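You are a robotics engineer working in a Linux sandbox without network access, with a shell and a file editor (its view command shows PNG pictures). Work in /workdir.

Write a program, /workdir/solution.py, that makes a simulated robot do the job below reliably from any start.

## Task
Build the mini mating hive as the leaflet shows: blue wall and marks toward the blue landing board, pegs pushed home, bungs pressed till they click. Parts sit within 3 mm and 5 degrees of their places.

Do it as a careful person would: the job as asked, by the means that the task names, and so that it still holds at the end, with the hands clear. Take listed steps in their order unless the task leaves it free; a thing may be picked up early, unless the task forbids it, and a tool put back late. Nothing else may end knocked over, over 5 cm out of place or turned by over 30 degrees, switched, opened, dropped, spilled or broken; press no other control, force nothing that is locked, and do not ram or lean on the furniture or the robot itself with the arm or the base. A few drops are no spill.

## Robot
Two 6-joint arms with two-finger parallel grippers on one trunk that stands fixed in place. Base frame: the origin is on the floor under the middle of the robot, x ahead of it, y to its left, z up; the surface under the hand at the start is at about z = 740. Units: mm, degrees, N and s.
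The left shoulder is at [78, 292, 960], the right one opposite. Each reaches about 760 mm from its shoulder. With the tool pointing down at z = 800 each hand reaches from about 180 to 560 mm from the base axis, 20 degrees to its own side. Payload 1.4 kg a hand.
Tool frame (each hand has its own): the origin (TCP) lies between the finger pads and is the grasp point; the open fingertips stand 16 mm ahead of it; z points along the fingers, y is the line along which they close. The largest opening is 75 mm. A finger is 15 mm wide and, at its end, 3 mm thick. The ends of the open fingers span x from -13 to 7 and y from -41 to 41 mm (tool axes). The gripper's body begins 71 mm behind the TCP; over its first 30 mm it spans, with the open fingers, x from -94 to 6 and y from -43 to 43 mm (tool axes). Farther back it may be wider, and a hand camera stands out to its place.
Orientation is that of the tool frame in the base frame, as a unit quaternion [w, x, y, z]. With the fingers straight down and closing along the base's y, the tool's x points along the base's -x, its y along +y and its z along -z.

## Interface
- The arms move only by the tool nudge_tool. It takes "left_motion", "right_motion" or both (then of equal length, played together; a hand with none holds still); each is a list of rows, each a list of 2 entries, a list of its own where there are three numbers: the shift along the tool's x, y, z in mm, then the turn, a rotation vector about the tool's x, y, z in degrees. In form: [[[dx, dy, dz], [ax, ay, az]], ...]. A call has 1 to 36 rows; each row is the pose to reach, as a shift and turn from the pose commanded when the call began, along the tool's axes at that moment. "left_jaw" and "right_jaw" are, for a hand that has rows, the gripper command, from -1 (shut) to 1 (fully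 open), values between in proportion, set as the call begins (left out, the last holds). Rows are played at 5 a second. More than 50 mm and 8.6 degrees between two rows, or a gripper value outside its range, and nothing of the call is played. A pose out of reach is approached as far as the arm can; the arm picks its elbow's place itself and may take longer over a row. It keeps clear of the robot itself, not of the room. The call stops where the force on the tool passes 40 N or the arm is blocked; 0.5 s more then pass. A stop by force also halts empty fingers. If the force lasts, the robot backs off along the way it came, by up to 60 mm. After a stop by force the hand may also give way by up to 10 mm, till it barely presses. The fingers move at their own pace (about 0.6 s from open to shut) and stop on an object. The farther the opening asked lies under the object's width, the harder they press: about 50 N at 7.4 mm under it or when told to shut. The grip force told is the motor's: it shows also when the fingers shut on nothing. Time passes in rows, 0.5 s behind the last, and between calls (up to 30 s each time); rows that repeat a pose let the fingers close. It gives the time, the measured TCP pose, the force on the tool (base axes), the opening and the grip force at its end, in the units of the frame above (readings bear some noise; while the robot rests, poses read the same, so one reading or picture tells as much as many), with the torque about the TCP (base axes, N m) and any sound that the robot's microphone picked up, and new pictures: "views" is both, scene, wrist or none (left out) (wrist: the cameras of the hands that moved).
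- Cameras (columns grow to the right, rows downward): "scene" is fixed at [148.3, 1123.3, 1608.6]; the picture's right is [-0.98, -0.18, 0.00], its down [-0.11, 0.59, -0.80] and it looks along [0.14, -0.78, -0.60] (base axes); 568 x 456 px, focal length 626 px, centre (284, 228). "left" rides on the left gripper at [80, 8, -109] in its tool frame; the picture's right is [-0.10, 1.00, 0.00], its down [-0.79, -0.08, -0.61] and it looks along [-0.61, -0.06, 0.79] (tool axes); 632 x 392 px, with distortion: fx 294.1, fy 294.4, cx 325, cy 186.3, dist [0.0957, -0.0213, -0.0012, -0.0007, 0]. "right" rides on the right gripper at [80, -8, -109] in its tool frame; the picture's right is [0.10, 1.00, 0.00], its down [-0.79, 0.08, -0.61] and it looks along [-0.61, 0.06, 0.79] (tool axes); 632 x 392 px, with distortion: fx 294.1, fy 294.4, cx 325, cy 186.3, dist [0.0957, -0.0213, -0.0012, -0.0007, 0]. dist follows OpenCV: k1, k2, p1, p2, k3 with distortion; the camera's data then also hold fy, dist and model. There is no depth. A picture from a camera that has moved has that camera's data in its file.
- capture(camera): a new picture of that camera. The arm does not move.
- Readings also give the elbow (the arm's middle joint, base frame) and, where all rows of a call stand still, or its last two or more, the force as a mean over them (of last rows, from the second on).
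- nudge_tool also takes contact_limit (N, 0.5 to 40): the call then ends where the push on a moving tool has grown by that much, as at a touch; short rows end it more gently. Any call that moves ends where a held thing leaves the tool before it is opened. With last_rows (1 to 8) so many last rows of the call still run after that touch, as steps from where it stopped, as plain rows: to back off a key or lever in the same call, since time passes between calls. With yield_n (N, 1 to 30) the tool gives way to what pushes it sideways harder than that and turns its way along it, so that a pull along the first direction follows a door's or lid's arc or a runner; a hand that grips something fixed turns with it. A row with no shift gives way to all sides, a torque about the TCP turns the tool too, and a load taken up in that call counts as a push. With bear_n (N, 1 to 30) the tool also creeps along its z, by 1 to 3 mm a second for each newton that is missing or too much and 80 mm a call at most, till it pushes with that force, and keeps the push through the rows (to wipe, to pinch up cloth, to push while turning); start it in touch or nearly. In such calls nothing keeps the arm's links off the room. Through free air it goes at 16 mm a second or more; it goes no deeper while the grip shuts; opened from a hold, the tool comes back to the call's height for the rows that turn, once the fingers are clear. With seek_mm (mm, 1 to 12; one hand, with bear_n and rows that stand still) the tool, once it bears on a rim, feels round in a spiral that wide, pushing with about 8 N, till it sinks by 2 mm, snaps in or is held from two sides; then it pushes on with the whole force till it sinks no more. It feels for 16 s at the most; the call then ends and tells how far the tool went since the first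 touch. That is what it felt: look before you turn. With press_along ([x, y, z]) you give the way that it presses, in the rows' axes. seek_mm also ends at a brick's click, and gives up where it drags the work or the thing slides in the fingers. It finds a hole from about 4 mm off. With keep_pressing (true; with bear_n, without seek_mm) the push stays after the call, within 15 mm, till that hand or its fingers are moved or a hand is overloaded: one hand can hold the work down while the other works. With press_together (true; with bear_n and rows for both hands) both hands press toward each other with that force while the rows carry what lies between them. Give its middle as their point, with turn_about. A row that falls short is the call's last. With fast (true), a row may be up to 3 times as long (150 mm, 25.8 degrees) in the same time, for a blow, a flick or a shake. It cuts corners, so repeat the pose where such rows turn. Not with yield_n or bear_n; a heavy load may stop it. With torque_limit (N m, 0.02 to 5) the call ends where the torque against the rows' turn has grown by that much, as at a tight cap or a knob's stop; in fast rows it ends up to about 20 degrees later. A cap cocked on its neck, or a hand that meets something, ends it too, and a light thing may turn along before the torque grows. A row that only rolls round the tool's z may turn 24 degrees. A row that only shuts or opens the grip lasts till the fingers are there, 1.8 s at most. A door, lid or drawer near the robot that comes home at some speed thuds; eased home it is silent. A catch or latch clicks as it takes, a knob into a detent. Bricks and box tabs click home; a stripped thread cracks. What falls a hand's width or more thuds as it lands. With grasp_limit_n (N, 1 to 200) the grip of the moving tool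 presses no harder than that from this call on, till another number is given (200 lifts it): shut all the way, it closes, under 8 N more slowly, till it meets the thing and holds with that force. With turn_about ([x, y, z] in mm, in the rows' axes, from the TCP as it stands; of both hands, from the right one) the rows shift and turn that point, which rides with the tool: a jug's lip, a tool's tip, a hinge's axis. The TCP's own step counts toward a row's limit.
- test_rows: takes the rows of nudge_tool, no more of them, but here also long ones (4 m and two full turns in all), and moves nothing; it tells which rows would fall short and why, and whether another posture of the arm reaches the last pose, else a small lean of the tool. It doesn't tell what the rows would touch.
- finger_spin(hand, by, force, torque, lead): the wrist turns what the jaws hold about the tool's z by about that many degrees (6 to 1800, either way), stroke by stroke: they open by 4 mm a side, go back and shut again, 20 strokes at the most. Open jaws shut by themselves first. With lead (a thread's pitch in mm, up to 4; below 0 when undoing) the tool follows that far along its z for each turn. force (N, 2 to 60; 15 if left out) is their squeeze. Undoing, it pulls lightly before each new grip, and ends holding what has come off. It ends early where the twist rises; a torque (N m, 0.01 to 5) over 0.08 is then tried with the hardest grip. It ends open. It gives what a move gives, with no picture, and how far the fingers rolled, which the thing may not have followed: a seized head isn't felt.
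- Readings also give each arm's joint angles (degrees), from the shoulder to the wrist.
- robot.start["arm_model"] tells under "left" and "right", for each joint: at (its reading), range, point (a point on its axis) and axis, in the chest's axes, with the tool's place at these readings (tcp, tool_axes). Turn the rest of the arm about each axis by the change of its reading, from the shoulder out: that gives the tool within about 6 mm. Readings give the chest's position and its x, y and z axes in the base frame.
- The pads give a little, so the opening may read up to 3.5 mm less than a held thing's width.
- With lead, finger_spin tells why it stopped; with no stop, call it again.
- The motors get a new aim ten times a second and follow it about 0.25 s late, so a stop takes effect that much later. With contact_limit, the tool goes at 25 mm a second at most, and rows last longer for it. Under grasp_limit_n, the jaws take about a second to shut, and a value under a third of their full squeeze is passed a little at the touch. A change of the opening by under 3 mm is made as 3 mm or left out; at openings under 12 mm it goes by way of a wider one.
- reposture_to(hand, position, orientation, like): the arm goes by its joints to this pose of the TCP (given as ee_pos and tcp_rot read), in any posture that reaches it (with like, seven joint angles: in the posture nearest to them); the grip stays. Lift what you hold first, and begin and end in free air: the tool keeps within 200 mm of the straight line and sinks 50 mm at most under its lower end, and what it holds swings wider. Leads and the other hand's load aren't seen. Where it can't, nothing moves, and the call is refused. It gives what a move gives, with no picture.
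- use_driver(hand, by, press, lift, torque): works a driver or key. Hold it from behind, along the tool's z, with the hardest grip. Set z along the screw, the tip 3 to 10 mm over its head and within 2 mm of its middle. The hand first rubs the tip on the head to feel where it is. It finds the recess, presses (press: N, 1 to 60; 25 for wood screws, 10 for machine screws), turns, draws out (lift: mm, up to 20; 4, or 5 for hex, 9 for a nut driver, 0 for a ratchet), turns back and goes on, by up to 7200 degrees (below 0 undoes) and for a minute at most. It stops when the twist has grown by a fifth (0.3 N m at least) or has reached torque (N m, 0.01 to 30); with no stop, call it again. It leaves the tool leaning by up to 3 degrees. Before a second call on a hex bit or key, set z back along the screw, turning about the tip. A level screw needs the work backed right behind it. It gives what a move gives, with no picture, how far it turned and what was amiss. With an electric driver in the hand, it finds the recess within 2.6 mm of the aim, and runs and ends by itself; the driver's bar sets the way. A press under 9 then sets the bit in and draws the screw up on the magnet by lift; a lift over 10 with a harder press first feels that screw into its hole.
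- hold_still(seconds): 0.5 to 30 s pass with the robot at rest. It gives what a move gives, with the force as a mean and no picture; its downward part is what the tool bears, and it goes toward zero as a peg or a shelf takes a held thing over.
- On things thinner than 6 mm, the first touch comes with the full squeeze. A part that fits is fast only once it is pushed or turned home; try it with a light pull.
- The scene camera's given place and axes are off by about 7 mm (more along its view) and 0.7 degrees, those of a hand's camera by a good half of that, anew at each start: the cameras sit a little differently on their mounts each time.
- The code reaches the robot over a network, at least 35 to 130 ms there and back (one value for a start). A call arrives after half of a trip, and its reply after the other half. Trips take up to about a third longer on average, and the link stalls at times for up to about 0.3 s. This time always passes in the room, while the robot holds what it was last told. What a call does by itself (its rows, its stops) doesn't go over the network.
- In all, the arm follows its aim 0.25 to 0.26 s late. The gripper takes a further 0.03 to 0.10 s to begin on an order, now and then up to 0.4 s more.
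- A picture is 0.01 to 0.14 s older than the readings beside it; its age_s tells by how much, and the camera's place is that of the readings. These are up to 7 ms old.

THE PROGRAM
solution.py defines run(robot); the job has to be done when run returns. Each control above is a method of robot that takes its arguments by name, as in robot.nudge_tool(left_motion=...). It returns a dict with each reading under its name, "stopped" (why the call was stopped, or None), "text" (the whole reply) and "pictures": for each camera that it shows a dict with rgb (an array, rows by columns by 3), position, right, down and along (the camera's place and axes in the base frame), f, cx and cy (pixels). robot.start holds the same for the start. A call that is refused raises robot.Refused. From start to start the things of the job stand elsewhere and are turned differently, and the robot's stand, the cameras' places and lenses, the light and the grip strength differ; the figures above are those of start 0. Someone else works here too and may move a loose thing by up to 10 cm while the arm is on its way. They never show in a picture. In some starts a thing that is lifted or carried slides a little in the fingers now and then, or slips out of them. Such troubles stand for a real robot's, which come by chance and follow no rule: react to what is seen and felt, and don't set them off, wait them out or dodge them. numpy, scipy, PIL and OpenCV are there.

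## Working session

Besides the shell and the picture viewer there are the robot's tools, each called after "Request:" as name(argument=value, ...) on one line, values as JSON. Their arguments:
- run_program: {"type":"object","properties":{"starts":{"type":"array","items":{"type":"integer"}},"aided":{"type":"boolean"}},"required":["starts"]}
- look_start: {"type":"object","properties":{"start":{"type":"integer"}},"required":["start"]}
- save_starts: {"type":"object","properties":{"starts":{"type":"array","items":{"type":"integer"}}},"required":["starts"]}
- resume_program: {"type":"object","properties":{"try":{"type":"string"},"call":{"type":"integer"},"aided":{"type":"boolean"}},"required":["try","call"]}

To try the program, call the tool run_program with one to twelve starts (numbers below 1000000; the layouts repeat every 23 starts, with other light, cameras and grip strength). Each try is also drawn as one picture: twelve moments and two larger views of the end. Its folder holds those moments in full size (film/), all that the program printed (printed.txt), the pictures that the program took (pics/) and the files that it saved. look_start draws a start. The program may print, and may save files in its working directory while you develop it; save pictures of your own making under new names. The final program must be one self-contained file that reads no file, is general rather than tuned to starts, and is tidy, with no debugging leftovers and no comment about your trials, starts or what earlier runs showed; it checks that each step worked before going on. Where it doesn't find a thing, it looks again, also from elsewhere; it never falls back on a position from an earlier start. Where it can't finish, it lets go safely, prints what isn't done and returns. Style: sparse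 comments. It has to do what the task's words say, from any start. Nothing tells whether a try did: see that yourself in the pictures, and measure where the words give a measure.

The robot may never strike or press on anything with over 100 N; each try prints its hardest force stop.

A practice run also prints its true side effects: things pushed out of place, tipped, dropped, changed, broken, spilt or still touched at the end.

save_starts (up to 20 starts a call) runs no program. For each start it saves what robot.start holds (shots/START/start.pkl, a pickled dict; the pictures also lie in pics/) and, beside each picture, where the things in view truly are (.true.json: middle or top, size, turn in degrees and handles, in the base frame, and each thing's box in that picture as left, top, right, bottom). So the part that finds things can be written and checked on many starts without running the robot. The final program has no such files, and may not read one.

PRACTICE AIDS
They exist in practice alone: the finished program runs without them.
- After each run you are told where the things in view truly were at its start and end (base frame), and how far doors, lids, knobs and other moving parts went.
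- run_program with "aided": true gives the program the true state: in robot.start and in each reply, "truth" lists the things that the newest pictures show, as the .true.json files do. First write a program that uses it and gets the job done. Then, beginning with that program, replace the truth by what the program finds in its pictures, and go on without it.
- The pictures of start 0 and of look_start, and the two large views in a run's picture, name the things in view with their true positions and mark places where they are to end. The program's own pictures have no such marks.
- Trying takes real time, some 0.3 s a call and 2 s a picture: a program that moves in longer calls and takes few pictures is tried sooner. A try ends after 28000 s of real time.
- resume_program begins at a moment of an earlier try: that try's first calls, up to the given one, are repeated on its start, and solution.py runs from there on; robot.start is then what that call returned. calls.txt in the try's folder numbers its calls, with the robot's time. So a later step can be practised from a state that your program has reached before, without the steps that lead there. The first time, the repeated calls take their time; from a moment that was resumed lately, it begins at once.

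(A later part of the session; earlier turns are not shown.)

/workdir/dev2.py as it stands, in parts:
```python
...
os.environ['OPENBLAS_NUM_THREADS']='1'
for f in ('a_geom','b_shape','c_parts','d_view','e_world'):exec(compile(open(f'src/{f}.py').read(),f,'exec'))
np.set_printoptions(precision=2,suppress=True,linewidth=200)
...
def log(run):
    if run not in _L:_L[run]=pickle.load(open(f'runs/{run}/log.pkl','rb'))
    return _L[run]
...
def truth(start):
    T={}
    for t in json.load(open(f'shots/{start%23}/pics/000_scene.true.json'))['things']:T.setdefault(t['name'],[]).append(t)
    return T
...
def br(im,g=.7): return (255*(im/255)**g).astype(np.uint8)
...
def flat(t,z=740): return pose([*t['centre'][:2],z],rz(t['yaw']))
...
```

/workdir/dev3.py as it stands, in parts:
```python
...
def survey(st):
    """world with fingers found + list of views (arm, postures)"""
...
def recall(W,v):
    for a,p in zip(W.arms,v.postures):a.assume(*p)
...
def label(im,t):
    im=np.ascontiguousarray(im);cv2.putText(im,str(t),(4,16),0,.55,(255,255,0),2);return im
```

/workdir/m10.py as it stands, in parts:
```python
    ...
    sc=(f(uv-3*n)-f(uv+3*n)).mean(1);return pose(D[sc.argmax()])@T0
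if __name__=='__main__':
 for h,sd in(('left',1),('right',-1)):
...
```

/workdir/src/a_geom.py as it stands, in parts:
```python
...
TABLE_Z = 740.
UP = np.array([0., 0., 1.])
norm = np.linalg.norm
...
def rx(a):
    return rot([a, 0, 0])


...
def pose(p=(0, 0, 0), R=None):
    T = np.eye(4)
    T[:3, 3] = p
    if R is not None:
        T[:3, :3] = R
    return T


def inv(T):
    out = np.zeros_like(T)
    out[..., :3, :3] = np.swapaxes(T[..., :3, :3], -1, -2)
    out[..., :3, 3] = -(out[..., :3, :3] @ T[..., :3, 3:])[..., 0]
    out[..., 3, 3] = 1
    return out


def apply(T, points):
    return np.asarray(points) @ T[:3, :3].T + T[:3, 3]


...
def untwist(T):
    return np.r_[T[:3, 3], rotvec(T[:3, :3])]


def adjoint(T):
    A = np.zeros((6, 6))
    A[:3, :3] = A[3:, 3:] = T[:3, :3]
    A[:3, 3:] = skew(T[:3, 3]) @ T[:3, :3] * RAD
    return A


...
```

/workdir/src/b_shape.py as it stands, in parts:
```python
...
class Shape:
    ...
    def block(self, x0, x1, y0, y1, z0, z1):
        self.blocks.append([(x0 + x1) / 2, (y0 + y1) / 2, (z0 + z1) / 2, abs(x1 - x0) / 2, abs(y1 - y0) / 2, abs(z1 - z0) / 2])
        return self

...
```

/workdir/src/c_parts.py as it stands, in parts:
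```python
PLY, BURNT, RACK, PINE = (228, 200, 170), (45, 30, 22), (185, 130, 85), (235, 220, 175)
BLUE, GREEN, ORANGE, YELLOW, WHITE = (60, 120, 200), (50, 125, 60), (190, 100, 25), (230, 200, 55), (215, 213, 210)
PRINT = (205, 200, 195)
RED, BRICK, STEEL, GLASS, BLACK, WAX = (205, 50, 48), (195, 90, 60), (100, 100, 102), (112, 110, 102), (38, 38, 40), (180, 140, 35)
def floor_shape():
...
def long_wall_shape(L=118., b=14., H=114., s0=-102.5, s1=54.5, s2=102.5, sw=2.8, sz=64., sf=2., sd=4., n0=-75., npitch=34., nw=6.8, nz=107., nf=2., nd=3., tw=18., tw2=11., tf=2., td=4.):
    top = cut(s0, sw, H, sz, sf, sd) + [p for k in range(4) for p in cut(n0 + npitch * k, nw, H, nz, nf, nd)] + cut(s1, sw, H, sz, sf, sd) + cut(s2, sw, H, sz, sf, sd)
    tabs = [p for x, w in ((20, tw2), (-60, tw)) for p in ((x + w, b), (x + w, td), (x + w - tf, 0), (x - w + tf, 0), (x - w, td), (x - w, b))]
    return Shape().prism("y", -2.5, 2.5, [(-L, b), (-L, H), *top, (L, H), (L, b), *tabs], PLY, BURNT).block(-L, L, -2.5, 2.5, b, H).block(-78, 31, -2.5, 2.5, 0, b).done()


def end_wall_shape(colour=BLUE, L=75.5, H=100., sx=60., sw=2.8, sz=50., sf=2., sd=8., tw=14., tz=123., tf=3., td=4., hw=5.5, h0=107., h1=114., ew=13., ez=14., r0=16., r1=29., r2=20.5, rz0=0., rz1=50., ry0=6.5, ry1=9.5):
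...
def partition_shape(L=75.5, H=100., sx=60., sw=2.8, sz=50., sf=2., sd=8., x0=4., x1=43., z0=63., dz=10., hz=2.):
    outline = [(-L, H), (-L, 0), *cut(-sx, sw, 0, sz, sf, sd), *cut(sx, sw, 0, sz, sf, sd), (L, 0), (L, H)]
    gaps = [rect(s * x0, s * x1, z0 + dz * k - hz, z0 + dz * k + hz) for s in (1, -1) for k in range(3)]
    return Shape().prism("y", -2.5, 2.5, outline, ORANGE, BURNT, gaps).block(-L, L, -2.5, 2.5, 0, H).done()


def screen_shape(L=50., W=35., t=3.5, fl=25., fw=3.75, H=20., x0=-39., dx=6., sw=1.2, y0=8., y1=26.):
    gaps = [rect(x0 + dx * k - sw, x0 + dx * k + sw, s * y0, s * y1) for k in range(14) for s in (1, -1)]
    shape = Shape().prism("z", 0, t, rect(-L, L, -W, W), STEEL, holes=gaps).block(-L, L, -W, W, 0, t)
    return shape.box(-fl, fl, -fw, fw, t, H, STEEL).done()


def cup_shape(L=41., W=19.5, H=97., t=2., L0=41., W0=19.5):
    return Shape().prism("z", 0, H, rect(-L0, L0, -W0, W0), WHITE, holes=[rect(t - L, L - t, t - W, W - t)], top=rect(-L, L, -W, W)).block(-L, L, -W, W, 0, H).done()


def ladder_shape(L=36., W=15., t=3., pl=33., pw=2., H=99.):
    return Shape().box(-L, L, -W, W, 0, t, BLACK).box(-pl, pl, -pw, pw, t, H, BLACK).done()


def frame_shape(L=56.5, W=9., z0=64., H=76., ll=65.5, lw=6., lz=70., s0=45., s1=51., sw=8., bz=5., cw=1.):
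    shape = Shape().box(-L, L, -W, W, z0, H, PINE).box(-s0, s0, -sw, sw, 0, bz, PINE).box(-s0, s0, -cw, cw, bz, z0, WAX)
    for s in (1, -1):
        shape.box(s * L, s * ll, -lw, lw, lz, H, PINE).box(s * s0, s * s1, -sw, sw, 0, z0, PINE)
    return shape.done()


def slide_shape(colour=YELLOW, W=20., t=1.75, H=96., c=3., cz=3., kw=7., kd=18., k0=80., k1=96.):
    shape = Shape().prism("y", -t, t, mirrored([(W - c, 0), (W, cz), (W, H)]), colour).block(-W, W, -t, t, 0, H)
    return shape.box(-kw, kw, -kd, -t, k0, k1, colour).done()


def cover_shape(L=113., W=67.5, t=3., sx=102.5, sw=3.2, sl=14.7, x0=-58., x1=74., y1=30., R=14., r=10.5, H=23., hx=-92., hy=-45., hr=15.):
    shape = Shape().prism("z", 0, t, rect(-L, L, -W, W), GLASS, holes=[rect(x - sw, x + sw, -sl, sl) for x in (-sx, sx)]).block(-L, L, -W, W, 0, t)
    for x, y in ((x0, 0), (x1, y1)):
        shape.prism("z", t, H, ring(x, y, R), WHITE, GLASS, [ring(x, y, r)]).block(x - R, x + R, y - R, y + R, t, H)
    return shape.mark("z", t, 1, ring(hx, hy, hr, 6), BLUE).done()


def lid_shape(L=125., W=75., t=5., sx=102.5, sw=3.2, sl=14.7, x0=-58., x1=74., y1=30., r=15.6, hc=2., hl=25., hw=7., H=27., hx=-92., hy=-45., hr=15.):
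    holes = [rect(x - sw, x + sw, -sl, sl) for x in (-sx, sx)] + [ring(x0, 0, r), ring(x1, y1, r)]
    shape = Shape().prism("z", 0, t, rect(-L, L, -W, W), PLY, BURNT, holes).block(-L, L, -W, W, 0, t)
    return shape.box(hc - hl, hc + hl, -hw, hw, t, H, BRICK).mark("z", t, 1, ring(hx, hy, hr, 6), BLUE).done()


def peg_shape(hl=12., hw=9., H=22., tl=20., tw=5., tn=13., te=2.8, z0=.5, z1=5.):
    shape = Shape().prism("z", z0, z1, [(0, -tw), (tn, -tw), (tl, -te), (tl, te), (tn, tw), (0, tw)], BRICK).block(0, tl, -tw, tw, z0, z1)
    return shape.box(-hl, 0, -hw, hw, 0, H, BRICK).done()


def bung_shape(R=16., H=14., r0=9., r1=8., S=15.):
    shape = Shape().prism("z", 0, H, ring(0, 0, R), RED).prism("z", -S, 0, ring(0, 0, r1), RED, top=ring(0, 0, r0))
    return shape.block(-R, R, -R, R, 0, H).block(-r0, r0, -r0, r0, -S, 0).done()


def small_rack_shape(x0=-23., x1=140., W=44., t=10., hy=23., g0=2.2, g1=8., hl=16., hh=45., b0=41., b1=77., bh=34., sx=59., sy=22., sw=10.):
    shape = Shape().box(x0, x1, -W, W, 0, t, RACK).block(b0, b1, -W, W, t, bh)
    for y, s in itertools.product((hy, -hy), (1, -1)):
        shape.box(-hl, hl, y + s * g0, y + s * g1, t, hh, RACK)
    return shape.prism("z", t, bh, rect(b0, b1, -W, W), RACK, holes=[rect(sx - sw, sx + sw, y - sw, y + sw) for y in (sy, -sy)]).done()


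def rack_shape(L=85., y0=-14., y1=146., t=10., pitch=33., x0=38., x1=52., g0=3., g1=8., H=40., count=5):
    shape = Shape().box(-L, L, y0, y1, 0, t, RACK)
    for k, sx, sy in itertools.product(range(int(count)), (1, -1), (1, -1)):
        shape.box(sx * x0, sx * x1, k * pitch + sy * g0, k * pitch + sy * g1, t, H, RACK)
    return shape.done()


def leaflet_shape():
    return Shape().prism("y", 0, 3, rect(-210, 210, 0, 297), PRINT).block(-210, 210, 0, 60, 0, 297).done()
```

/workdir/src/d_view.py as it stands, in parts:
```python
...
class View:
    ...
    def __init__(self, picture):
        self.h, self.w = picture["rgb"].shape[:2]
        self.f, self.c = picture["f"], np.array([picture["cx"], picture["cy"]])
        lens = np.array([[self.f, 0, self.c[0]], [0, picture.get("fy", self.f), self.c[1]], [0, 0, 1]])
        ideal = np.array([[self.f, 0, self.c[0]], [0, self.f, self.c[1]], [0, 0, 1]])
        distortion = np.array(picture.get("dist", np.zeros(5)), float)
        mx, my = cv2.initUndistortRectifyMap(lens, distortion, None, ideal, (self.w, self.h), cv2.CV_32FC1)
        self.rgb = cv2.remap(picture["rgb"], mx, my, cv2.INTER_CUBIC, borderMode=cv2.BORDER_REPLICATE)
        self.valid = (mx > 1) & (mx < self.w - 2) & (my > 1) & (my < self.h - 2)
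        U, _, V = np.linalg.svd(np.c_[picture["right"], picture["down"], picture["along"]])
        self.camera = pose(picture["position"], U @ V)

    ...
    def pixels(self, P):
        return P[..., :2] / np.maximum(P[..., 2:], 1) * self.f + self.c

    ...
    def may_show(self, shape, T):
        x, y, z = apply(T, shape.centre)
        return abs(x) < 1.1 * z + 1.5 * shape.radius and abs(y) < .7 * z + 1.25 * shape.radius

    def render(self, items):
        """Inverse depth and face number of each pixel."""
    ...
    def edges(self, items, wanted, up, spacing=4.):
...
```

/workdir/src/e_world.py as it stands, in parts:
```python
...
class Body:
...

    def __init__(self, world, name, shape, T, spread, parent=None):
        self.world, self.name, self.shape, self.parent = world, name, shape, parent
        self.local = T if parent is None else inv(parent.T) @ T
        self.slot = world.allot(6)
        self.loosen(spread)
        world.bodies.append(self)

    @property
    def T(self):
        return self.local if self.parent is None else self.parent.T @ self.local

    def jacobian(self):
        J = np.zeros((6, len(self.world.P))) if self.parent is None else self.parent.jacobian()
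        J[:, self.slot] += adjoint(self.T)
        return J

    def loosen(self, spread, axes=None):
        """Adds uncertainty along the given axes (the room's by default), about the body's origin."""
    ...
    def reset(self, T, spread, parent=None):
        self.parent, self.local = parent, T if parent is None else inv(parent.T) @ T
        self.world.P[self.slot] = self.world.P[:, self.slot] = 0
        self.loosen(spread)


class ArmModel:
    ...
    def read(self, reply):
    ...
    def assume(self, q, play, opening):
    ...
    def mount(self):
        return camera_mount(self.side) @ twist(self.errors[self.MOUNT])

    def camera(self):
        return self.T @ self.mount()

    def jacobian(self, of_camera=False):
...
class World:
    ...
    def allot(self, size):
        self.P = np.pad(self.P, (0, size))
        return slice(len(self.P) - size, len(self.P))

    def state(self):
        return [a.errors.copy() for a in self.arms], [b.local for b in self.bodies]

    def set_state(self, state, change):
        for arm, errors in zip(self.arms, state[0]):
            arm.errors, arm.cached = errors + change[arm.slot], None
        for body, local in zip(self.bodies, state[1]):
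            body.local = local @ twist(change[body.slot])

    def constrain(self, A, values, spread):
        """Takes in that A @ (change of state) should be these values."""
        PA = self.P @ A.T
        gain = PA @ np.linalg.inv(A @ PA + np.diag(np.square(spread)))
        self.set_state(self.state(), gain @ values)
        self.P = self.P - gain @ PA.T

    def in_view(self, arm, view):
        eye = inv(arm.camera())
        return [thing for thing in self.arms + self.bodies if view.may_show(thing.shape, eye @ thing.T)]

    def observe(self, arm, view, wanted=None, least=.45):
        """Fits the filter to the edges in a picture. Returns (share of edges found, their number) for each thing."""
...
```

View /workdir/v/a.png

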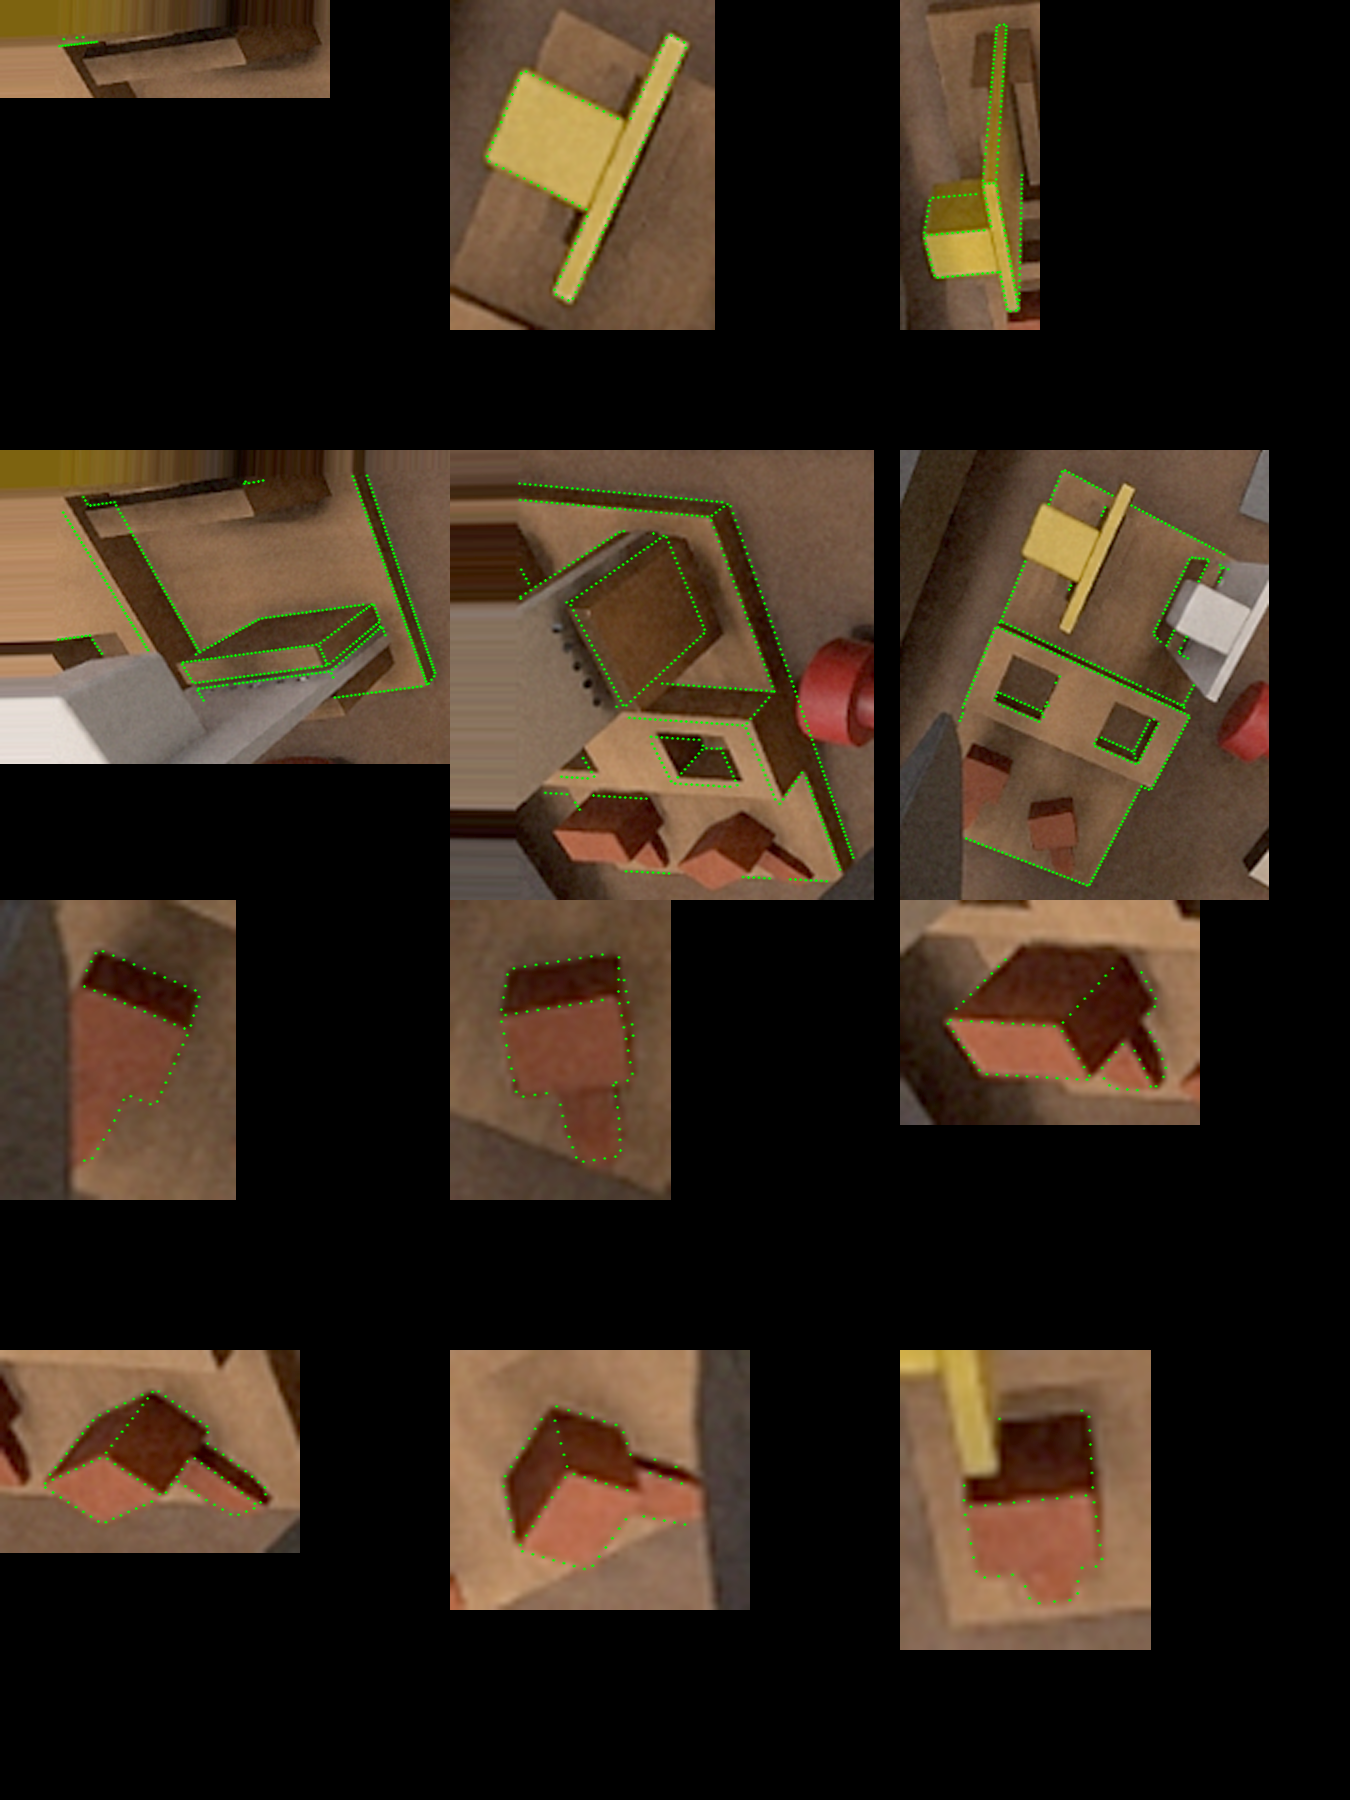

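```bash
cd /workdir; python3 - <<'E'
s=open('src/c_parts.py').read()
s=s.replace("W=20., t=1.75, H=96., c=3., cz=3., kw=7., kd=18., k0=80., k1=96.","W=20., t=1.5, H=96., c=3., cz=3., kw=7., kd=18.3, k0=74., k1=96.")
s=s.replace("hl=12., hw=9., H=22., tl=20., tw=5., tn=13., te=2.8, z0=.5, z1=5.","hl=15.5, hw=10., H=20., tl=22., tw=5., tn=13., te=3.5, z0=0., z1=5.")
s=s.replace("x0=-23., x1=140., W=44., t=10., hy=23., g0=2.2, g1=8., hl=16., hh=45., b0=41., b1=77., bh=34., sx=59., sy=22., sw=10.","x0=-24., x1=140., W=43.5, t=10., hy=23., g0=2.2, g1=7.5, hl=17., hh=48., b0=40., b1=76., bh=28., sx=58., sy=22.5, sw=10.5")
s=s.replace(""".block(-R, R, -R, R, 0, H).block(-r0, r0, -r0, r0, -S, 0)""",""".block(-R, R, -R, R, 0, H).block(-r0, r0, -r0, r0, -S, 0)""")
open('src/c_parts.py','w').write(s)
E
cat > src/f_find.py <<'E'

# ---------------------------------------------------------------- finding things by their colours

# ranges of log(red / green), log(blue / green) and log(green), relative to the table
TONES = {PLY: (-.4, -.1, -.05, .28, .55, 3), PINE: (-.36, -.05, -.1, .17, .1, 3), WHITE: (-.38, -.12, .1, .35, -.05, 3),
         STEEL: (-.37, -.19, .17, .37, -.35, .52), GLASS: (-.37, -.19, .15, .33, 0, .5), BLACK: (-.37, -.07, .06, .37, -3, -.35),
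         BLUE: (-3, -.5, .3, 3, -3, 3), GREEN: (-3, -.5, -3, -.1, -3, 3), ORANGE: (.2, .48, -3, -.42, -3, 3),
         YELLOW: (-.3, .18, -3, -.48, -.8, 3), WAX: (-.12, .12, -1.1, -.4, -3, .5), RED: (.72, 3, -.3, .7, -3, 3),
         BRICK: (.22, .72, -.33, .2, -3, 3), RACK: (-.1, .1, -.3, -.02, .2, .8), PRINT: (-.4, -.1, 0, .35, .3, 3)}
rng = np.random.default_rng(0)


def tones(view):
    r, g, b = cv2.split(np.log(cv2.GaussianBlur(view.rgb, (0, 0), .7).astype(np.float32) + 6))
    tone = np.stack([r - g - .34, b - g + .34, g - 4.48])
    coarse = tone[:, ::6, ::6].reshape(3, -1)
    table = coarse[:, (abs(coarse) < [[.12], [.12], [.45]]).all(0)]
    return tone - np.median(table, 1)[:, None, None].astype(np.float32) if table.shape[1] > 500 else tone


def colour_share(view, colour):
    share = 1
    for channel, (low, high), soft in zip(tones(view), np.reshape(TONES[colour], (3, 2)).tolist(), (.08, .08, .15)):
        share = share * np.clip(np.minimum(channel - low, high - channel) / soft + .5, 0, 1)
    return share


def confusable(a, b):
    if a == PRINT or a not in TONES:
        return a == PRINT
    A, B = np.reshape(TONES[a], (3, 2)), np.reshape(TONES[b], (3, 2))
    return (np.minimum(A[:, 1], B[:, 1]) - np.maximum(A[:, 0], B[:, 0]) > .03).all()


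def probes(items, reach, most=60):
    """For each colour, pairs of points just inside and just outside the borders of its faces."""
    pairs = {}
    for shape, T in items:
        for loops, normal, colour, _ in shape.faces:
            for k, loop in enumerate(loops if colour in TONES else []):
                a = shape.vertices[loop]
                along = np.roll(a, -1, 0) - a
                area, length = np.cross(a, along).sum(0) @ normal / 2, norm(along, axis=1)
                if k and abs(area) < 300:
                    continue
                i = rng.choice(len(a), rng.poisson(length.sum() / 3), p=length / length.sum())
                border = a[i] + rng.random((len(i), 1)) * along[i]
                out = np.cross(along[i], normal) / length[i, None] * np.sign(area) * (-1 if k else 1)
                inner, outer = border - out * min(.7 * reach, abs(area) / length.sum()), border + out * reach
                clear = (abs(outer[:, None] - shape.blocks[:, :3]) > shape.blocks[:, 3:] + .5).any(2).all(1) | (len(loops) == 1 and _ > 0)
                pairs.setdefault(colour, []).extend(apply(T, np.stack([inner, outer], 1)[clear]))
    return {colour: (np.array(p)[rng.permutation(len(p))[:most]], len(p) ** .5) for colour, p in pairs.items()}


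class Hull:
    """How consistently each place in a box shows a colour, over views in which nothing known hides it."""

    def __init__(self, world, views, low, high, step, ignore=()):
        self.low, self.step, self.volumes, self.sights = np.array(low, float), step, {}, []
        self.size = np.ceil((np.array(high) - low) / step).astype(int) + 1
        for view in views:
            world.recall(view)
            eye = inv(view.arm.camera())
            items = [(t.shape, eye @ t.T) for t in world.in_view(view.arm, view) if t not in ignore]
            depth, face = view.render(items)
            depth = cv2.dilate(np.where(view.valid & ~view.behind_hand, depth, 1), np.ones((3, 3)))
            self.sights.append((view, eye, depth, face.astype(np.int16), [f[2] for shape, _ in items for f in shape.faces]))

    def volume(self, colour, top):
        layers = min(int((top - self.low[2]) / self.step) + 2, self.size[2])
        if len(self.volumes.get(colour, ())) < layers + 2:
            nx, ny = self.size[:2].tolist()
            total, weight = np.full((layers, ny, nx), .05, np.float32), np.full((layers, ny, nx), .5, np.float32)
            for view, eye, depth, face, colours in self.sights:
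                known = {c: confusable(c, colour) for c in set(colours)}
                unclear = cv2.dilate(np.array([known[c] for c in colours] + [0], np.uint8)[face], np.ones((5, 5)))
                image = cv2.merge([cv2.GaussianBlur(colour_share(view, colour), (0, 0), .8), np.where(unclear, -1, 1 / (depth + 1e-4) - self.step / 2).astype(np.float32)])
                K = np.array([[view.f, 0, view.c[0]], [0, view.f, view.c[1]], [0, 0, 1]])
                across = (np.arange(nx) * eye[2, 0] + np.arange(ny)[:, None] * eye[2, 1]).astype(np.float32) * self.step
                for k in range(layers):
                    corner = apply(eye, self.low + k * self.step * UP)
                    share, free = cv2.split(cv2.warpPerspective(image, K @ np.c_[eye[:3, :2] * self.step, corner], (nx, ny),
                                                                flags=cv2.WARP_INVERSE_MAP | cv2.INTER_NEAREST))
                    distance = across + np.float32(corner[2])
                    w = ((distance < free) & (distance > 50)) * (1e5 / (distance * distance + 3e4))
                    total[k] += w * share
                    weight[k] += w
            self.volumes[colour] = np.pad(total / weight, 1)
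        return self.volumes[colour]

    def score(self, pairs, Ts, top):
        total = 0
        for colour, (points, weight) in pairs.items():
            volume = self.volume(colour, top)
            cells = (Ts[:, :3, :3].reshape(-1, 3) @ points.reshape(-1, 3).T).reshape(len(Ts), 3, -1) + (Ts[:, :3, 3] - self.low)[..., None]
            x, y, z = np.moveaxis((cells / self.step + 1.5).astype(np.int32), 1, 0)
            values = volume.ravel()[np.ravel_multi_index((z, y, x), volume.shape, mode="clip")]
            total = total + weight * (values[:, ::2].mean(1) - .6 * values[:, 1::2].mean(1))
        return total / sum(weight for _, weight in pairs.values())

    def search(self, items, rest=None, tries=8000):
        """Likely poses as (score, pose), best first. With rest they are turned and shifted on the table from that pose."""
        pairs, found = probes(items, max(self.step, 2.5)), []
        top = np.inf if rest is None else max(apply(rest, p[:, 0])[:, 2].max() for p, _ in pairs.values()) + 5
        free = np.ones(6) if rest is None else np.array([1, 1, 0, 0, 0, 1])
        for colour, (points, _) in pairs.items():
            volume = self.volume(colour, top)
            for point in points[:12, 0]:
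                layer = 0 if rest is None else int(np.clip((apply(rest, point)[2] - self.low[2]) / self.step + 1.5, 1, len(volume) - 2))
                part, n = volume if rest is None else volume[layer:layer + 1], tries // 12 // len(pairs)
                cells = np.flatnonzero(part > .3 * part.max())
                if len(cells):
                    chance = part.ravel()[cells].astype(float) ** 4
                    places = self.low + self.step * (np.transpose(np.unravel_index(rng.choice(cells, n, p=chance / chance.sum()), part.shape))[:, ::-1] - 1)
                    Ts = np.tile(np.eye(4) if rest is None else rest, (n, 1, 1))
                    Ts[:, :3, :3] = Rotation.from_quat(rng.normal(size=(n, 4)) * np.r_[free[3:], 1]).as_matrix() @ Ts[:, :3, :3]
                    Ts[:, :3, 3] += (places - Ts[:, :3, :3] @ point - Ts[:, :3, 3]) * free[:3]
                    found.append(Ts)
        if not found:
            return []
        Ts, everywhere = np.concatenate(found), np.vstack([p[:, 0] for p, _ in pairs.values()])
        centre, radius = everywhere.mean(0), norm(everywhere.std(0))
        scores = self.score({c: (p[:25], w) for c, (p, w) in pairs.items()}, Ts, top)
        for keep, spread in zip((300, 200, 130, 90, 60, 45, 40, 40, 40, 40), np.geomspace(.2 * radius + self.step, .25 * self.step, 10)):
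            Ts = np.repeat(Ts[np.argsort(-scores)[:keep]], 12, 0)
            change = rng.normal(size=(len(Ts), 6)) * free * spread * (np.arange(len(Ts)) % 12 > 0)[:, None] * rng.random((len(Ts), 1))
            R = Rotation.from_rotvec(change[:, 3:] / radius).as_matrix() @ Ts[:, :3, :3]
            Ts[:, :3, 3] += change[:, :3] + (Ts[:, :3, :3] - R) @ centre
            Ts[:, :3, :3] = R
            scores = self.score(pairs, Ts, top).reshape(-1, 12)
            Ts, scores = Ts[np.arange(len(scores)) * 12 + scores.argmax(1)], scores.max(1)
        return [(scores[k], Ts[k]) for k in np.argsort(-scores)]
E
python3 - <<'E'
s=open('/workdir/src/e_world.py').read()
s=s.replace("    def in_view(self, arm, view):",'''    def recall(self, view):
        for arm, posture in zip(self.arms, view.postures):
            arm.assume(*posture)

    def in_view(self, arm, view):''')
open('/workdir/src/e_world.py','w').write(s)
s=open('/workdir/src/d_view.py').read()
s=s.replace("        U, _, V = np.linalg.svd","        self.behind_hand = np.arange(self.h)[:, None] > self.c[1] + .42 * self.f\n        U, _, V = np.linalg.svd")
open('/workdir/src/d_view.py','w').write(s)
E
sed -i "s/'d_view','e_world')/'d_view','e_world','f_find')/" dev2.py
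cat > /tmp/a.py <<'E'
exec(open('dev3.py').read())
for st in range(23):
    W,V=survey(st);t=truth(st);F=flat(t['hive floor'][0])@pose([12.5,0,0]);t0=time.time();out=[]
    for i in (2,3,4,11,12,13):
        H=Hull(W,[V[i]],(150,-300,755),(800,500,756),8.);r=H.search([(floor_shape(),np.eye(4))],pose([0,0,740]),3000)
        d=untwist(inv(F)@r[0][1]);out.append(f'{r[0][0]:.2f}:{d[0]:4.0f},{d[1]:4.0f},{d[5]:4.0f}')
    print(st,round(time.time()-t0,1),' | '.join(out))
E
python3 /tmp/a.py
```

```text
0 0.5 0.10: -10, -17,  -2 | 0.14:  -5, -14,  -2 | 0.08: -92,  -4, 176 | 0.13: -34,  18,  -0 | 0.07: 287, 203,-171 | 0.17: -29,   4,  -3
1 0.5 0.14:  16, -12,   2 | 0.10:  19,  -5,   2 | 0.07:  -7, -43,  12 | 0.10:   7,  -5,   1 | 0.07: 270, -43, 100 | 0.18:  -0,   2,   1
2 0.5 0.18:  -9,  -4,  -1 | 0.09:  -6,  -4,  -2 | 0.05: 169, -40,  92 | 0.10:  15,  -3,  -0 | 0.08: 215,  67, 177 | 0.15:  17,  -4,   2
3 0.5 0.13:  -1,  -1,   1 | 0.11:   9,   5,   1 | 0.09:   0,  -5,   4 | 0.12: -37,  80,  18 | 0.05: 170, 133, 147 | 0.12: -40,  25,  -1
4 0.4 0.15:  14,  10,  -0 | 0.10:  10,  10,  -1 | 0.14:  27,   5,  -2 | 0.12: -14,   5,  -1 | 0.06: 172, -64,  88 | 0.16:  -8,  -5,  -2
5 0.5 0.16:   5,   7,   3 | 0.11:   8,   8,  -0 | 0.11:  10,  -6,   3 | 0.11:  -8,   2,   5 | 0.10: 196,  10,-172 | 0.14: -17,  11,   4
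6 0.4 0.13:  16,   4,   0 | 0.14:  15,   9,  -0 | 0.10:  25,  -8,   2 | 0.12:  -9,  10,   2 | 0.07: 289, -21,  76 | 0.16: -25,  17,   0
7 0.4 0.17:  14,  -5,  -4 | 0.08:-347, -77, -88 | 0.09:  24,   1,  -1 | 0.13:  -6,  -2,   1 | 0.05: 162, -91,  99 | 0.09:  -4,  -4,   1
8 0.5 0.13:  -4,   4,  -1 | 0.12:  -4,   8,   2 | 0.14:  -9,  21,  -2 | 0.10: -38,   3,  -0 | 0.09: 233,  53,   5 | 0.15: -17,  -7,  -0
9 0.4 0.14:   4,   1,  -3 | 0.10:-161, -98,-115 | 0.10:  14,   8,  -5 | 0.09: -27,  66,  18 | 0.07: 206, 286, 152 | 0.10: -35,  14,  -1
10 0.4 0.20:   1,  -9,  -1 | 0.09:-112, 255, 179 | 0.10:  -3, -14,  -3 | 0.11:   3,  -6,   2 | 0.08:  47,  86,  77 | 0.11:   4,  -1,  -1
11 0.5 0.13:   2,  -3,  -0 | 0.13:   4,   4,   2 | 0.08:   5,   1,   3 | 0.12:   5,   0,   2 | 0.09: 187, -43, 100 | 0.15:  -4,  14,   5
12 0.5 0.15:   3,   1,   0 | 0.10:   1,  11,   6 | 0.08:   1,  -2,   2 | 0.13: -24,  13,  -1 | 0.06: 193, -17,  93 | 0.12: -28,  12,  -3
13 0.5 0.13:  22,  16,   3 | 0.10:  20,  30,   4 | 0.10:  36,  -3,   5 | 0.11: -25,  20,  -0 | 0.06:  87, 323,   0 | 0.18: -34,   7,  -2
14 0.5 0.14:  13,  15,   5 | 0.11:  18,  23,   5 | 0.05:-382,-144,-105 | 0.04: 152, -18,-152 | 0.06: 294, -41,  50 | 0.16: -10,  -1,   0
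15 0.5 0.18: -12,  -0,  -2 | 0.08: -14,   1,  -1 | 0.06: -17,  26,  -3 | 0.10:  -4,  -5,   1 | 0.04: 171, 124,  13 | 0.13: -23,   7,   0
16 0.4 0.15: -13,  -9,   3 | 0.13:  -9, -11,   0 | 0.05: -14, -18,  11 | 0.15:  15, -11,  -0 | 0.06: 278,  85,-180 | 0.11:  19,  -3,  -0
17 0.4 0.13:   5,  -9,  -2 | 0.09:  10, -10,  -4 | 0.09:  14,  -5,   0 | 0.09: -17,   2,   2 | 0.08: 186, -28, 107 | 0.12: -24,   2,   0
18 0.4 0.13:  -4,  16,   2 | 0.10:  -2,  -2,  -0 | 0.11: -13,  -2,   2 | 0.09:  18, -34,  -3 | 0.05: 168, 348, -12 | 0.10:  38, -14,   1
19 0.4 0.16:  -5,   4,   0 | 0.08:  -7,  10,   5 | 0.13:  -5,   8,  -1 | 0.07: 193,  59,  67 | 0.07: 344,  89, -10 | 0.08:  76, -60, 133
20 0.4 0.12:  13,   9,  -3 | 0.10:  13,  11,  -5 | 0.08:  63,  10,  -1 | 0.10: -34,  35,  -4 | 0.05: 297, 144,  11 | 0.13: -38,  26,   1
21 0.4 0.17:  25,  12,  -1 | 0.11:  22,  16,  -1 | 0.06:  94,-134,-180 | 0.06:  14, -27,   1 | 0.08: 201,  36,  17 | 0.08:  27, -28,   1
22 0.4 0.13:  19,  11,   1 | 0.11:  14,  10,  -2 | 0.09:  33,   1,   5 | 0.10:   9, -19,  -1 | 0.08:  42,  87, -92 | 0.11:  21, -12,   1
```

```bash
cd /workdir; cat >> src/f_find.py <<'E'


LYING, LOOSE = [1, 1, 0, 0, 0, .6], [1, 1, 1, 2, 2, 2]
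ON_TABLE, TABLE_LOW, TABLE_HIGH = pose([0, 0, TABLE_Z]), (130, -640, TABLE_Z + 1), (860, 700, TABLE_Z + 135)


def agreement(world, bodies, views, count=5):
    """Fits these bodies to the views that show them best; gives the share of their edges that was found."""
    centre, ranked, scores = np.mean([apply(b.T, b.shape.centre) for b in bodies], 0), [], []
    for view in views:
        world.recall(view)
        eye = inv(view.arm.camera())
        x, y, z = apply(eye, centre)
        ranked.append(max(z, 1) * (1 + (x / z) ** 4 + 8 * (y / z) ** 4 + 4 * (y > 0) * (1 - min(abs(x / z), .8))) + 1e6 * (z < 40))
    for k in np.argsort(ranked)[:count]:
        world.recall(views[k])
        scores += world.observe(views[k].arm, views[k], bodies, .3).values()
    return sum(share * n for share, n in scores) / (sum(n for _, n in scores) + 5)


def distinct(found, shape, most):
    kept = []
    for score, T in found:
        points = apply(T, shape.vertices[::max(len(shape.vertices) // 24, 1)])
        if score > .7 * found[0][0] and len(kept) < most and all(
                norm(points[:, None] - apply(other, shape.vertices), axis=2).min(1).max() > 4 + .05 * shape.radius for _, other in kept):
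            kept.append((score, T))
    return kept


def choose(world, group, found, views, spread, most=4):
    """Tries the likely poses of a group [(body, pose in the group)] against the edges and keeps the best."""
    results, before = [], world.snapshot()
    for score, T in distinct(found, group[0][0].shape, most):
        first = group[0][0]
        first.reset(T @ group[0][1], spread)
        for body, place in group[1:]:
            body.reset(T @ place, [1, 1, .2, .5, .2, .5], first)
        share = agreement(world, [body for body, _ in group], views)
        results.append((share + score, share, score, world.snapshot()))
        world.restore(before)
    if not results:
        return 0., 0.
    _, share, score, best = max(results, key=lambda r: r[0])
    world.restore(best)
    return share, score
E
python3 - <<'E'
s=open('/workdir/src/e_world.py').read()
old=s[s.index('    def __init__(self, world, name, shape, T, spread'):s.index('    @property\n    def T(self):\n        return self.local')]
s=s.replace(old,'''    def __init__(self, world, name, shape):
        self.world, self.name, self.shape, self.slot = world, name, shape, world.allot(6)
        self.parent, self.local, self.known = None, np.eye(4), False
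        world.bodies.append(self)

''')
s=s.replace("        self.world.P[self.slot] = self.world.P[:, self.slot] = 0\n","        self.world.P[self.slot] = self.world.P[:, self.slot] = 0\n        self.known = True\n")
s=s.replace("    def constrain(self",'''    def snapshot(self):
        return self.state(), self.P.copy(), [(b.parent, b.known) for b in self.bodies]

    def restore(self, snapshot):
        self.P = snapshot[1].copy()
        self.set_state(snapshot[0], np.zeros(len(self.P)))
        for body, (body.parent, body.known) in zip(self.bodies, snapshot[2]):
            pass

    def constrain(self''').replace('''        for body, (body.parent, body.known) in zip(self.bodies, snapshot[2]):
            pass
''','''        for body, standing in zip(self.bodies, snapshot[2]):
            body.parent, body.known = standing
''')
s=s.replace("return [thing for thing in self.arms + self.bodies if view.may_show(thing.shape, eye @ thing.T)]","return [t for t in self.arms + [b for b in self.bodies if b.known] if view.may_show(t.shape, eye @ t.T)]")
open('/workdir/src/e_world.py','w').write(s)
s=open('/workdir/dev2.py').read()
s+='''
_Body=Body
def Body(W,name,shape,T=None,spread=None):
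    b=_Body(W,name,shape)
    if T is not None:b.reset(T,spread)
    return b
'''
open('/workdir/dev2.py','w').write(s)
E
cat > det.py <<'E'
exec(open('dev3.py').read())
def detect(st,verbose=True):
    W,V=survey(st);I=np.eye(4);B={};rep=[]
    for n,s in dict(floor=floor_shape(),wall_rack=rack_shape(),blue=end_wall_shape(),green=end_wall_shape(GREEN),orange=partition_shape(),long0=long_wall_shape(),long1=long_wall_shape(),
        frame_rack=rack_shape(60,-19,133,10,38,40,52,9,14,33,4),frame0=frame_shape(),frame1=frame_shape(),frame2=frame_shape(),frame3=frame_shape(),leaflet=leaflet_shape(),lid=lid_shape(),cover=cover_shape(),
        cup=cup_shape(),ladder=ladder_shape(),screen=screen_shape(),small_rack=small_rack_shape(),yellow=slide_shape(),white=slide_shape(WHITE),bung0=bung_shape(),bung1=bung_shape(),peg0=peg_shape(),peg1=peg_shape()).items():B[n]=Body(W,n,s)
    F=B['floor'];t0=time.time()
    for cand in ((2,3,4),(13,11)):
        for i in cand:
            v=V[i];before=W.snapshot();T=Hull(W,[v],(150,-300,755),(800,500,756),8.,[F]).search([(F.shape,I)],ON_TABLE,3000)[0][1]
            if not F.known:F.reset(T,np.array(LYING)*[99,99,0,0,0,30])
            W.constrain(adjoint(inv(F.T))@(F.jacobian()-v.arm.jacobian(True)),untwist(inv(F.T)@T),[7,7,40,9,9,3])
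            s=W.observe(v.arm,v)[F][0]
            if s>.7:break
            rep.append(f'FLOORFAIL{i}:{s:.2f}');W.restore(before)
    for i in (2,3,4,13,11,5,14):W.recall(V[i]);W.observe(V[i].arm,V[i])
    def stage(group,rest,views=V,spread=np.array(LYING)*4,**k):
        H=Hull(W,views,TABLE_LOW,TABLE_HIGH,4.);found=H.search([(b.shape,p) for b,p in group],rest,**k)
        if rest is None:
            c=apply(found[0][1],group[0][0].shape.centre);r=group[0][0].shape.radius+15
            found=Hull(W,views,np.maximum(c-r,(0,-1e3,TABLE_Z)),c+r,2.).search([(b.shape,p) for b,p in group]);spread=np.array(LOOSE)*2
        sh,sc=choose(W,group,found,views,spread);rep.append(f'{group[0][0].name[:7]} {sc:.2f}/{sh:.2f}')
    def allviews():
        for v in V:W.recall(v);W.observe(v.arm,v,[b for b in W.bodies if b.name not in('leaflet',)])
    stage([(B['wall_rack'],I)]+[(B[n],pose([0,33*k,10])) for k,n in enumerate(('blue','green','orange','long0','long1'))],ON_TABLE)
    stage([(B['frame_rack'],I)]+[(B[f'frame{k}'],pose([0,38*k,10])) for k in range(4)],ON_TABLE)
    stage([(B['lid'],I)],ON_TABLE);stage([(B['cover'],I)],ON_TABLE)
    allviews()
    stage([(B['leaflet'],I)],ON_TABLE@pose(R=rx(-33)))
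    for n in('cup','ladder','screen','small_rack'):stage([(B[n],I)],ON_TABLE)
    for n in('yellow','bung0','bung1','peg0','peg1','white'):stage([(B[n],I)],None)
    allviews()
    for v in V:W.recall(v);v.C=v.arm.camera();v.own=[(v.arm.shape,inv(v.arm.mount()))]
    if verbose:print(st,round(time.time()-t0),' '.join(rep),flush=True)
    return W,V,B
def ortho(W,V,B,x0=150,x1=760,y0=-520,y1=620,s=.9,z=750):
    X,Y=np.meshgrid(np.arange(x1,x0,-1/s),np.arange(y1,y0,-1/s),indexing='ij');P=np.stack([X,Y,X*0+z],-1);best=np.full(X.shape,-9.);im=np.zeros(X.shape+(3,),np.uint8);who=np.full(X.shape,-1);ov=[]
    for i,v in enumerate(V):
        Q=apply(inv(v.C),P);uv=v.pixels(Q).astype(np.float32);ok=(cv2.dilate((v.render(v.own)[1]>=0).astype(np.uint8),np.ones((9,9)))==0)&v.valid&~v.behind_hand
        d=v.C[:3,3]-P;n=norm(d,axis=2);sc=np.where((cv2.remap(ok.astype(np.uint8),uv[...,0],uv[...,1],0)>0)&(Q[...,2]>10)&(P[...,0]+d[...,0]*107/d[...,2]>165),d[...,2]/n-n/1500,-9)
        o=br(v.rgb).copy();o=cv2.resize(o,None,fx=2,fy=2);it=[(b.shape,inv(v.C)@b.T) for b in B.values() if b.known and v.may_show(b.shape,inv(v.C)@b.T)]
        for e in v.edges(it+v.own,range(len(it)),v.C[2,:3],2.):
            for p in e.uv:cv2.circle(o,(int(p[0]*2+1),int(p[1]*2+1)),1,(0,255,0),-1)
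        m=sc>best;im[m]=cv2.remap(o,uv[...,0]*2+.5,uv[...,1]*2+.5,cv2.INTER_LINEAR)[m];best[m]=sc[m]
    return im
def save(st,W,V,B): pickle.dump(([v.C for v in V],{k:b.T for k,b in B.items()},[a.errors for a in W.arms]),open(f'v/det{st}.pkl','wb'))
if __name__=='__main__':
    for st in map(int,sys.argv[1:]):
        W,V,B=detect(st);save(st,W,V,B);cv2.imwrite(f'v/o{st}.png',label(ortho(W,V,B),st)[:,:,::-1])
E
python3 det.py 0 & python3 det.py 15; wait; python3 -c "
import cv2,numpy as np
cv2.imwrite('v/a.png',np.vstack([cv2.imread(f'v/o{s}.png') for s in (0,15)]))"
```

```text
Traceback (most recent call last):
  File "/workdir/det.py", line 49, in <module>
    W,V,B=detect(st);save(st,W,V,B);cv2.imwrite(f'v/o{st}.png',label(ortho(W,V,B),st)[:,:,::-1])
          ~~~~~~^^^^
  File "/workdir/det.py", line 26, in detect
    stage([(B['frame_rack'],I)]+[(B[f'frame{k}'],pose([0,38*k,10])) for k in range(4)],ON_TABLE)
    ~~~~~^^^^^^^^^^^^^^^^^^^^^^^^^^^^^^^^^^^^^^^^^^^^^^^^^^^^^^^^^^^^^^^^^^^^^^^^^^^^^^^^^^^^^^^
  File "/workdir/det.py", line 18, in stage
    H=Hull(W,views,TABLE_LOW,TABLE_HIGH,4.);found=H.search([(b.shape,p) for b,p in group],rest,**k)
                                                  ~~~~~~~~^^^^^^^^^^^^^^^^^^^^^^^^^^^^^^^^^^^^^^^^^
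  File "f_find", line 104, in search
  File "f_find", line 104, in <genexpr>
IndexError: too many indices for array: array is 1-dimensional, but 2 were indexed
Traceback (most recent call last):
  File "/workdir/det.py", line 49, in <module>
    W,V,B=detect(st);save(st,W,V,B);cv2.imwrite(f'v/o{st}.png',label(ortho(W,V,B),st)[:,:,::-1])
          ~~~~~~^^^^
  File "/workdir/det.py", line 26, in detect
    stage([(B['frame_rack'],I)]+[(B[f'frame{k}'],pose([0,38*k,10])) for k in range(4)],ON_TABLE)
    ~~~~~^^^^^^^^^^^^^^^^^^^^^^^^^^^^^^^^^^^^^^^^^^^^^^^^^^^^^^^^^^^^^^^^^^^^^^^^^^^^^^^^^^^^^^^
  File "/workdir/det.py", line 18, in stage
    H=Hull(W,views,TABLE_LOW,TABLE_HIGH,4.);found=H.search([(b.shape,p) for b,p in group],rest,**k)
                                                  ~~~~~~~~^^^^^^^^^^^^^^^^^^^^^^^^^^^^^^^^^^^^^^^^^
  File "f_find", line 104, in search
  File "f_find", line 104, in <genexpr>
IndexError: too many indices for array: array is 1-dimensional, but 2 were indexed
[ WARN:0@0.007] global loadsave.cpp:275 findDecoder imread_('v/o0.png'): can't open/read file: check file path/integrity
[ WARN:0@0.007] global loadsave.cpp:275 findDecoder imread_('v/o15.png'): can't open/read file: check file path/integrity
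Traceback (most recent call last):
  File "<string>", line 3, in <module>
    cv2.imwrite('v/a.png',np.vstack([cv2.imread(f'v/o{s}.png') for s in (0,15)]))
    ~~~~~~~~~~~^^^^^^^^^^^^^^^^^^^^^^^^^^^^^^^^^^^^^^^^^^^^^^^^^^^^^^^^^^^^^^^^^^
cv2.error: OpenCV(4.12.0) :-1: error: (-5:Bad argument) in function 'imwrite'
> Overload resolution failed:
>  - img data type = object is not supported
>  - Expected Ptr<cv::UMat> for argument 'img'
```

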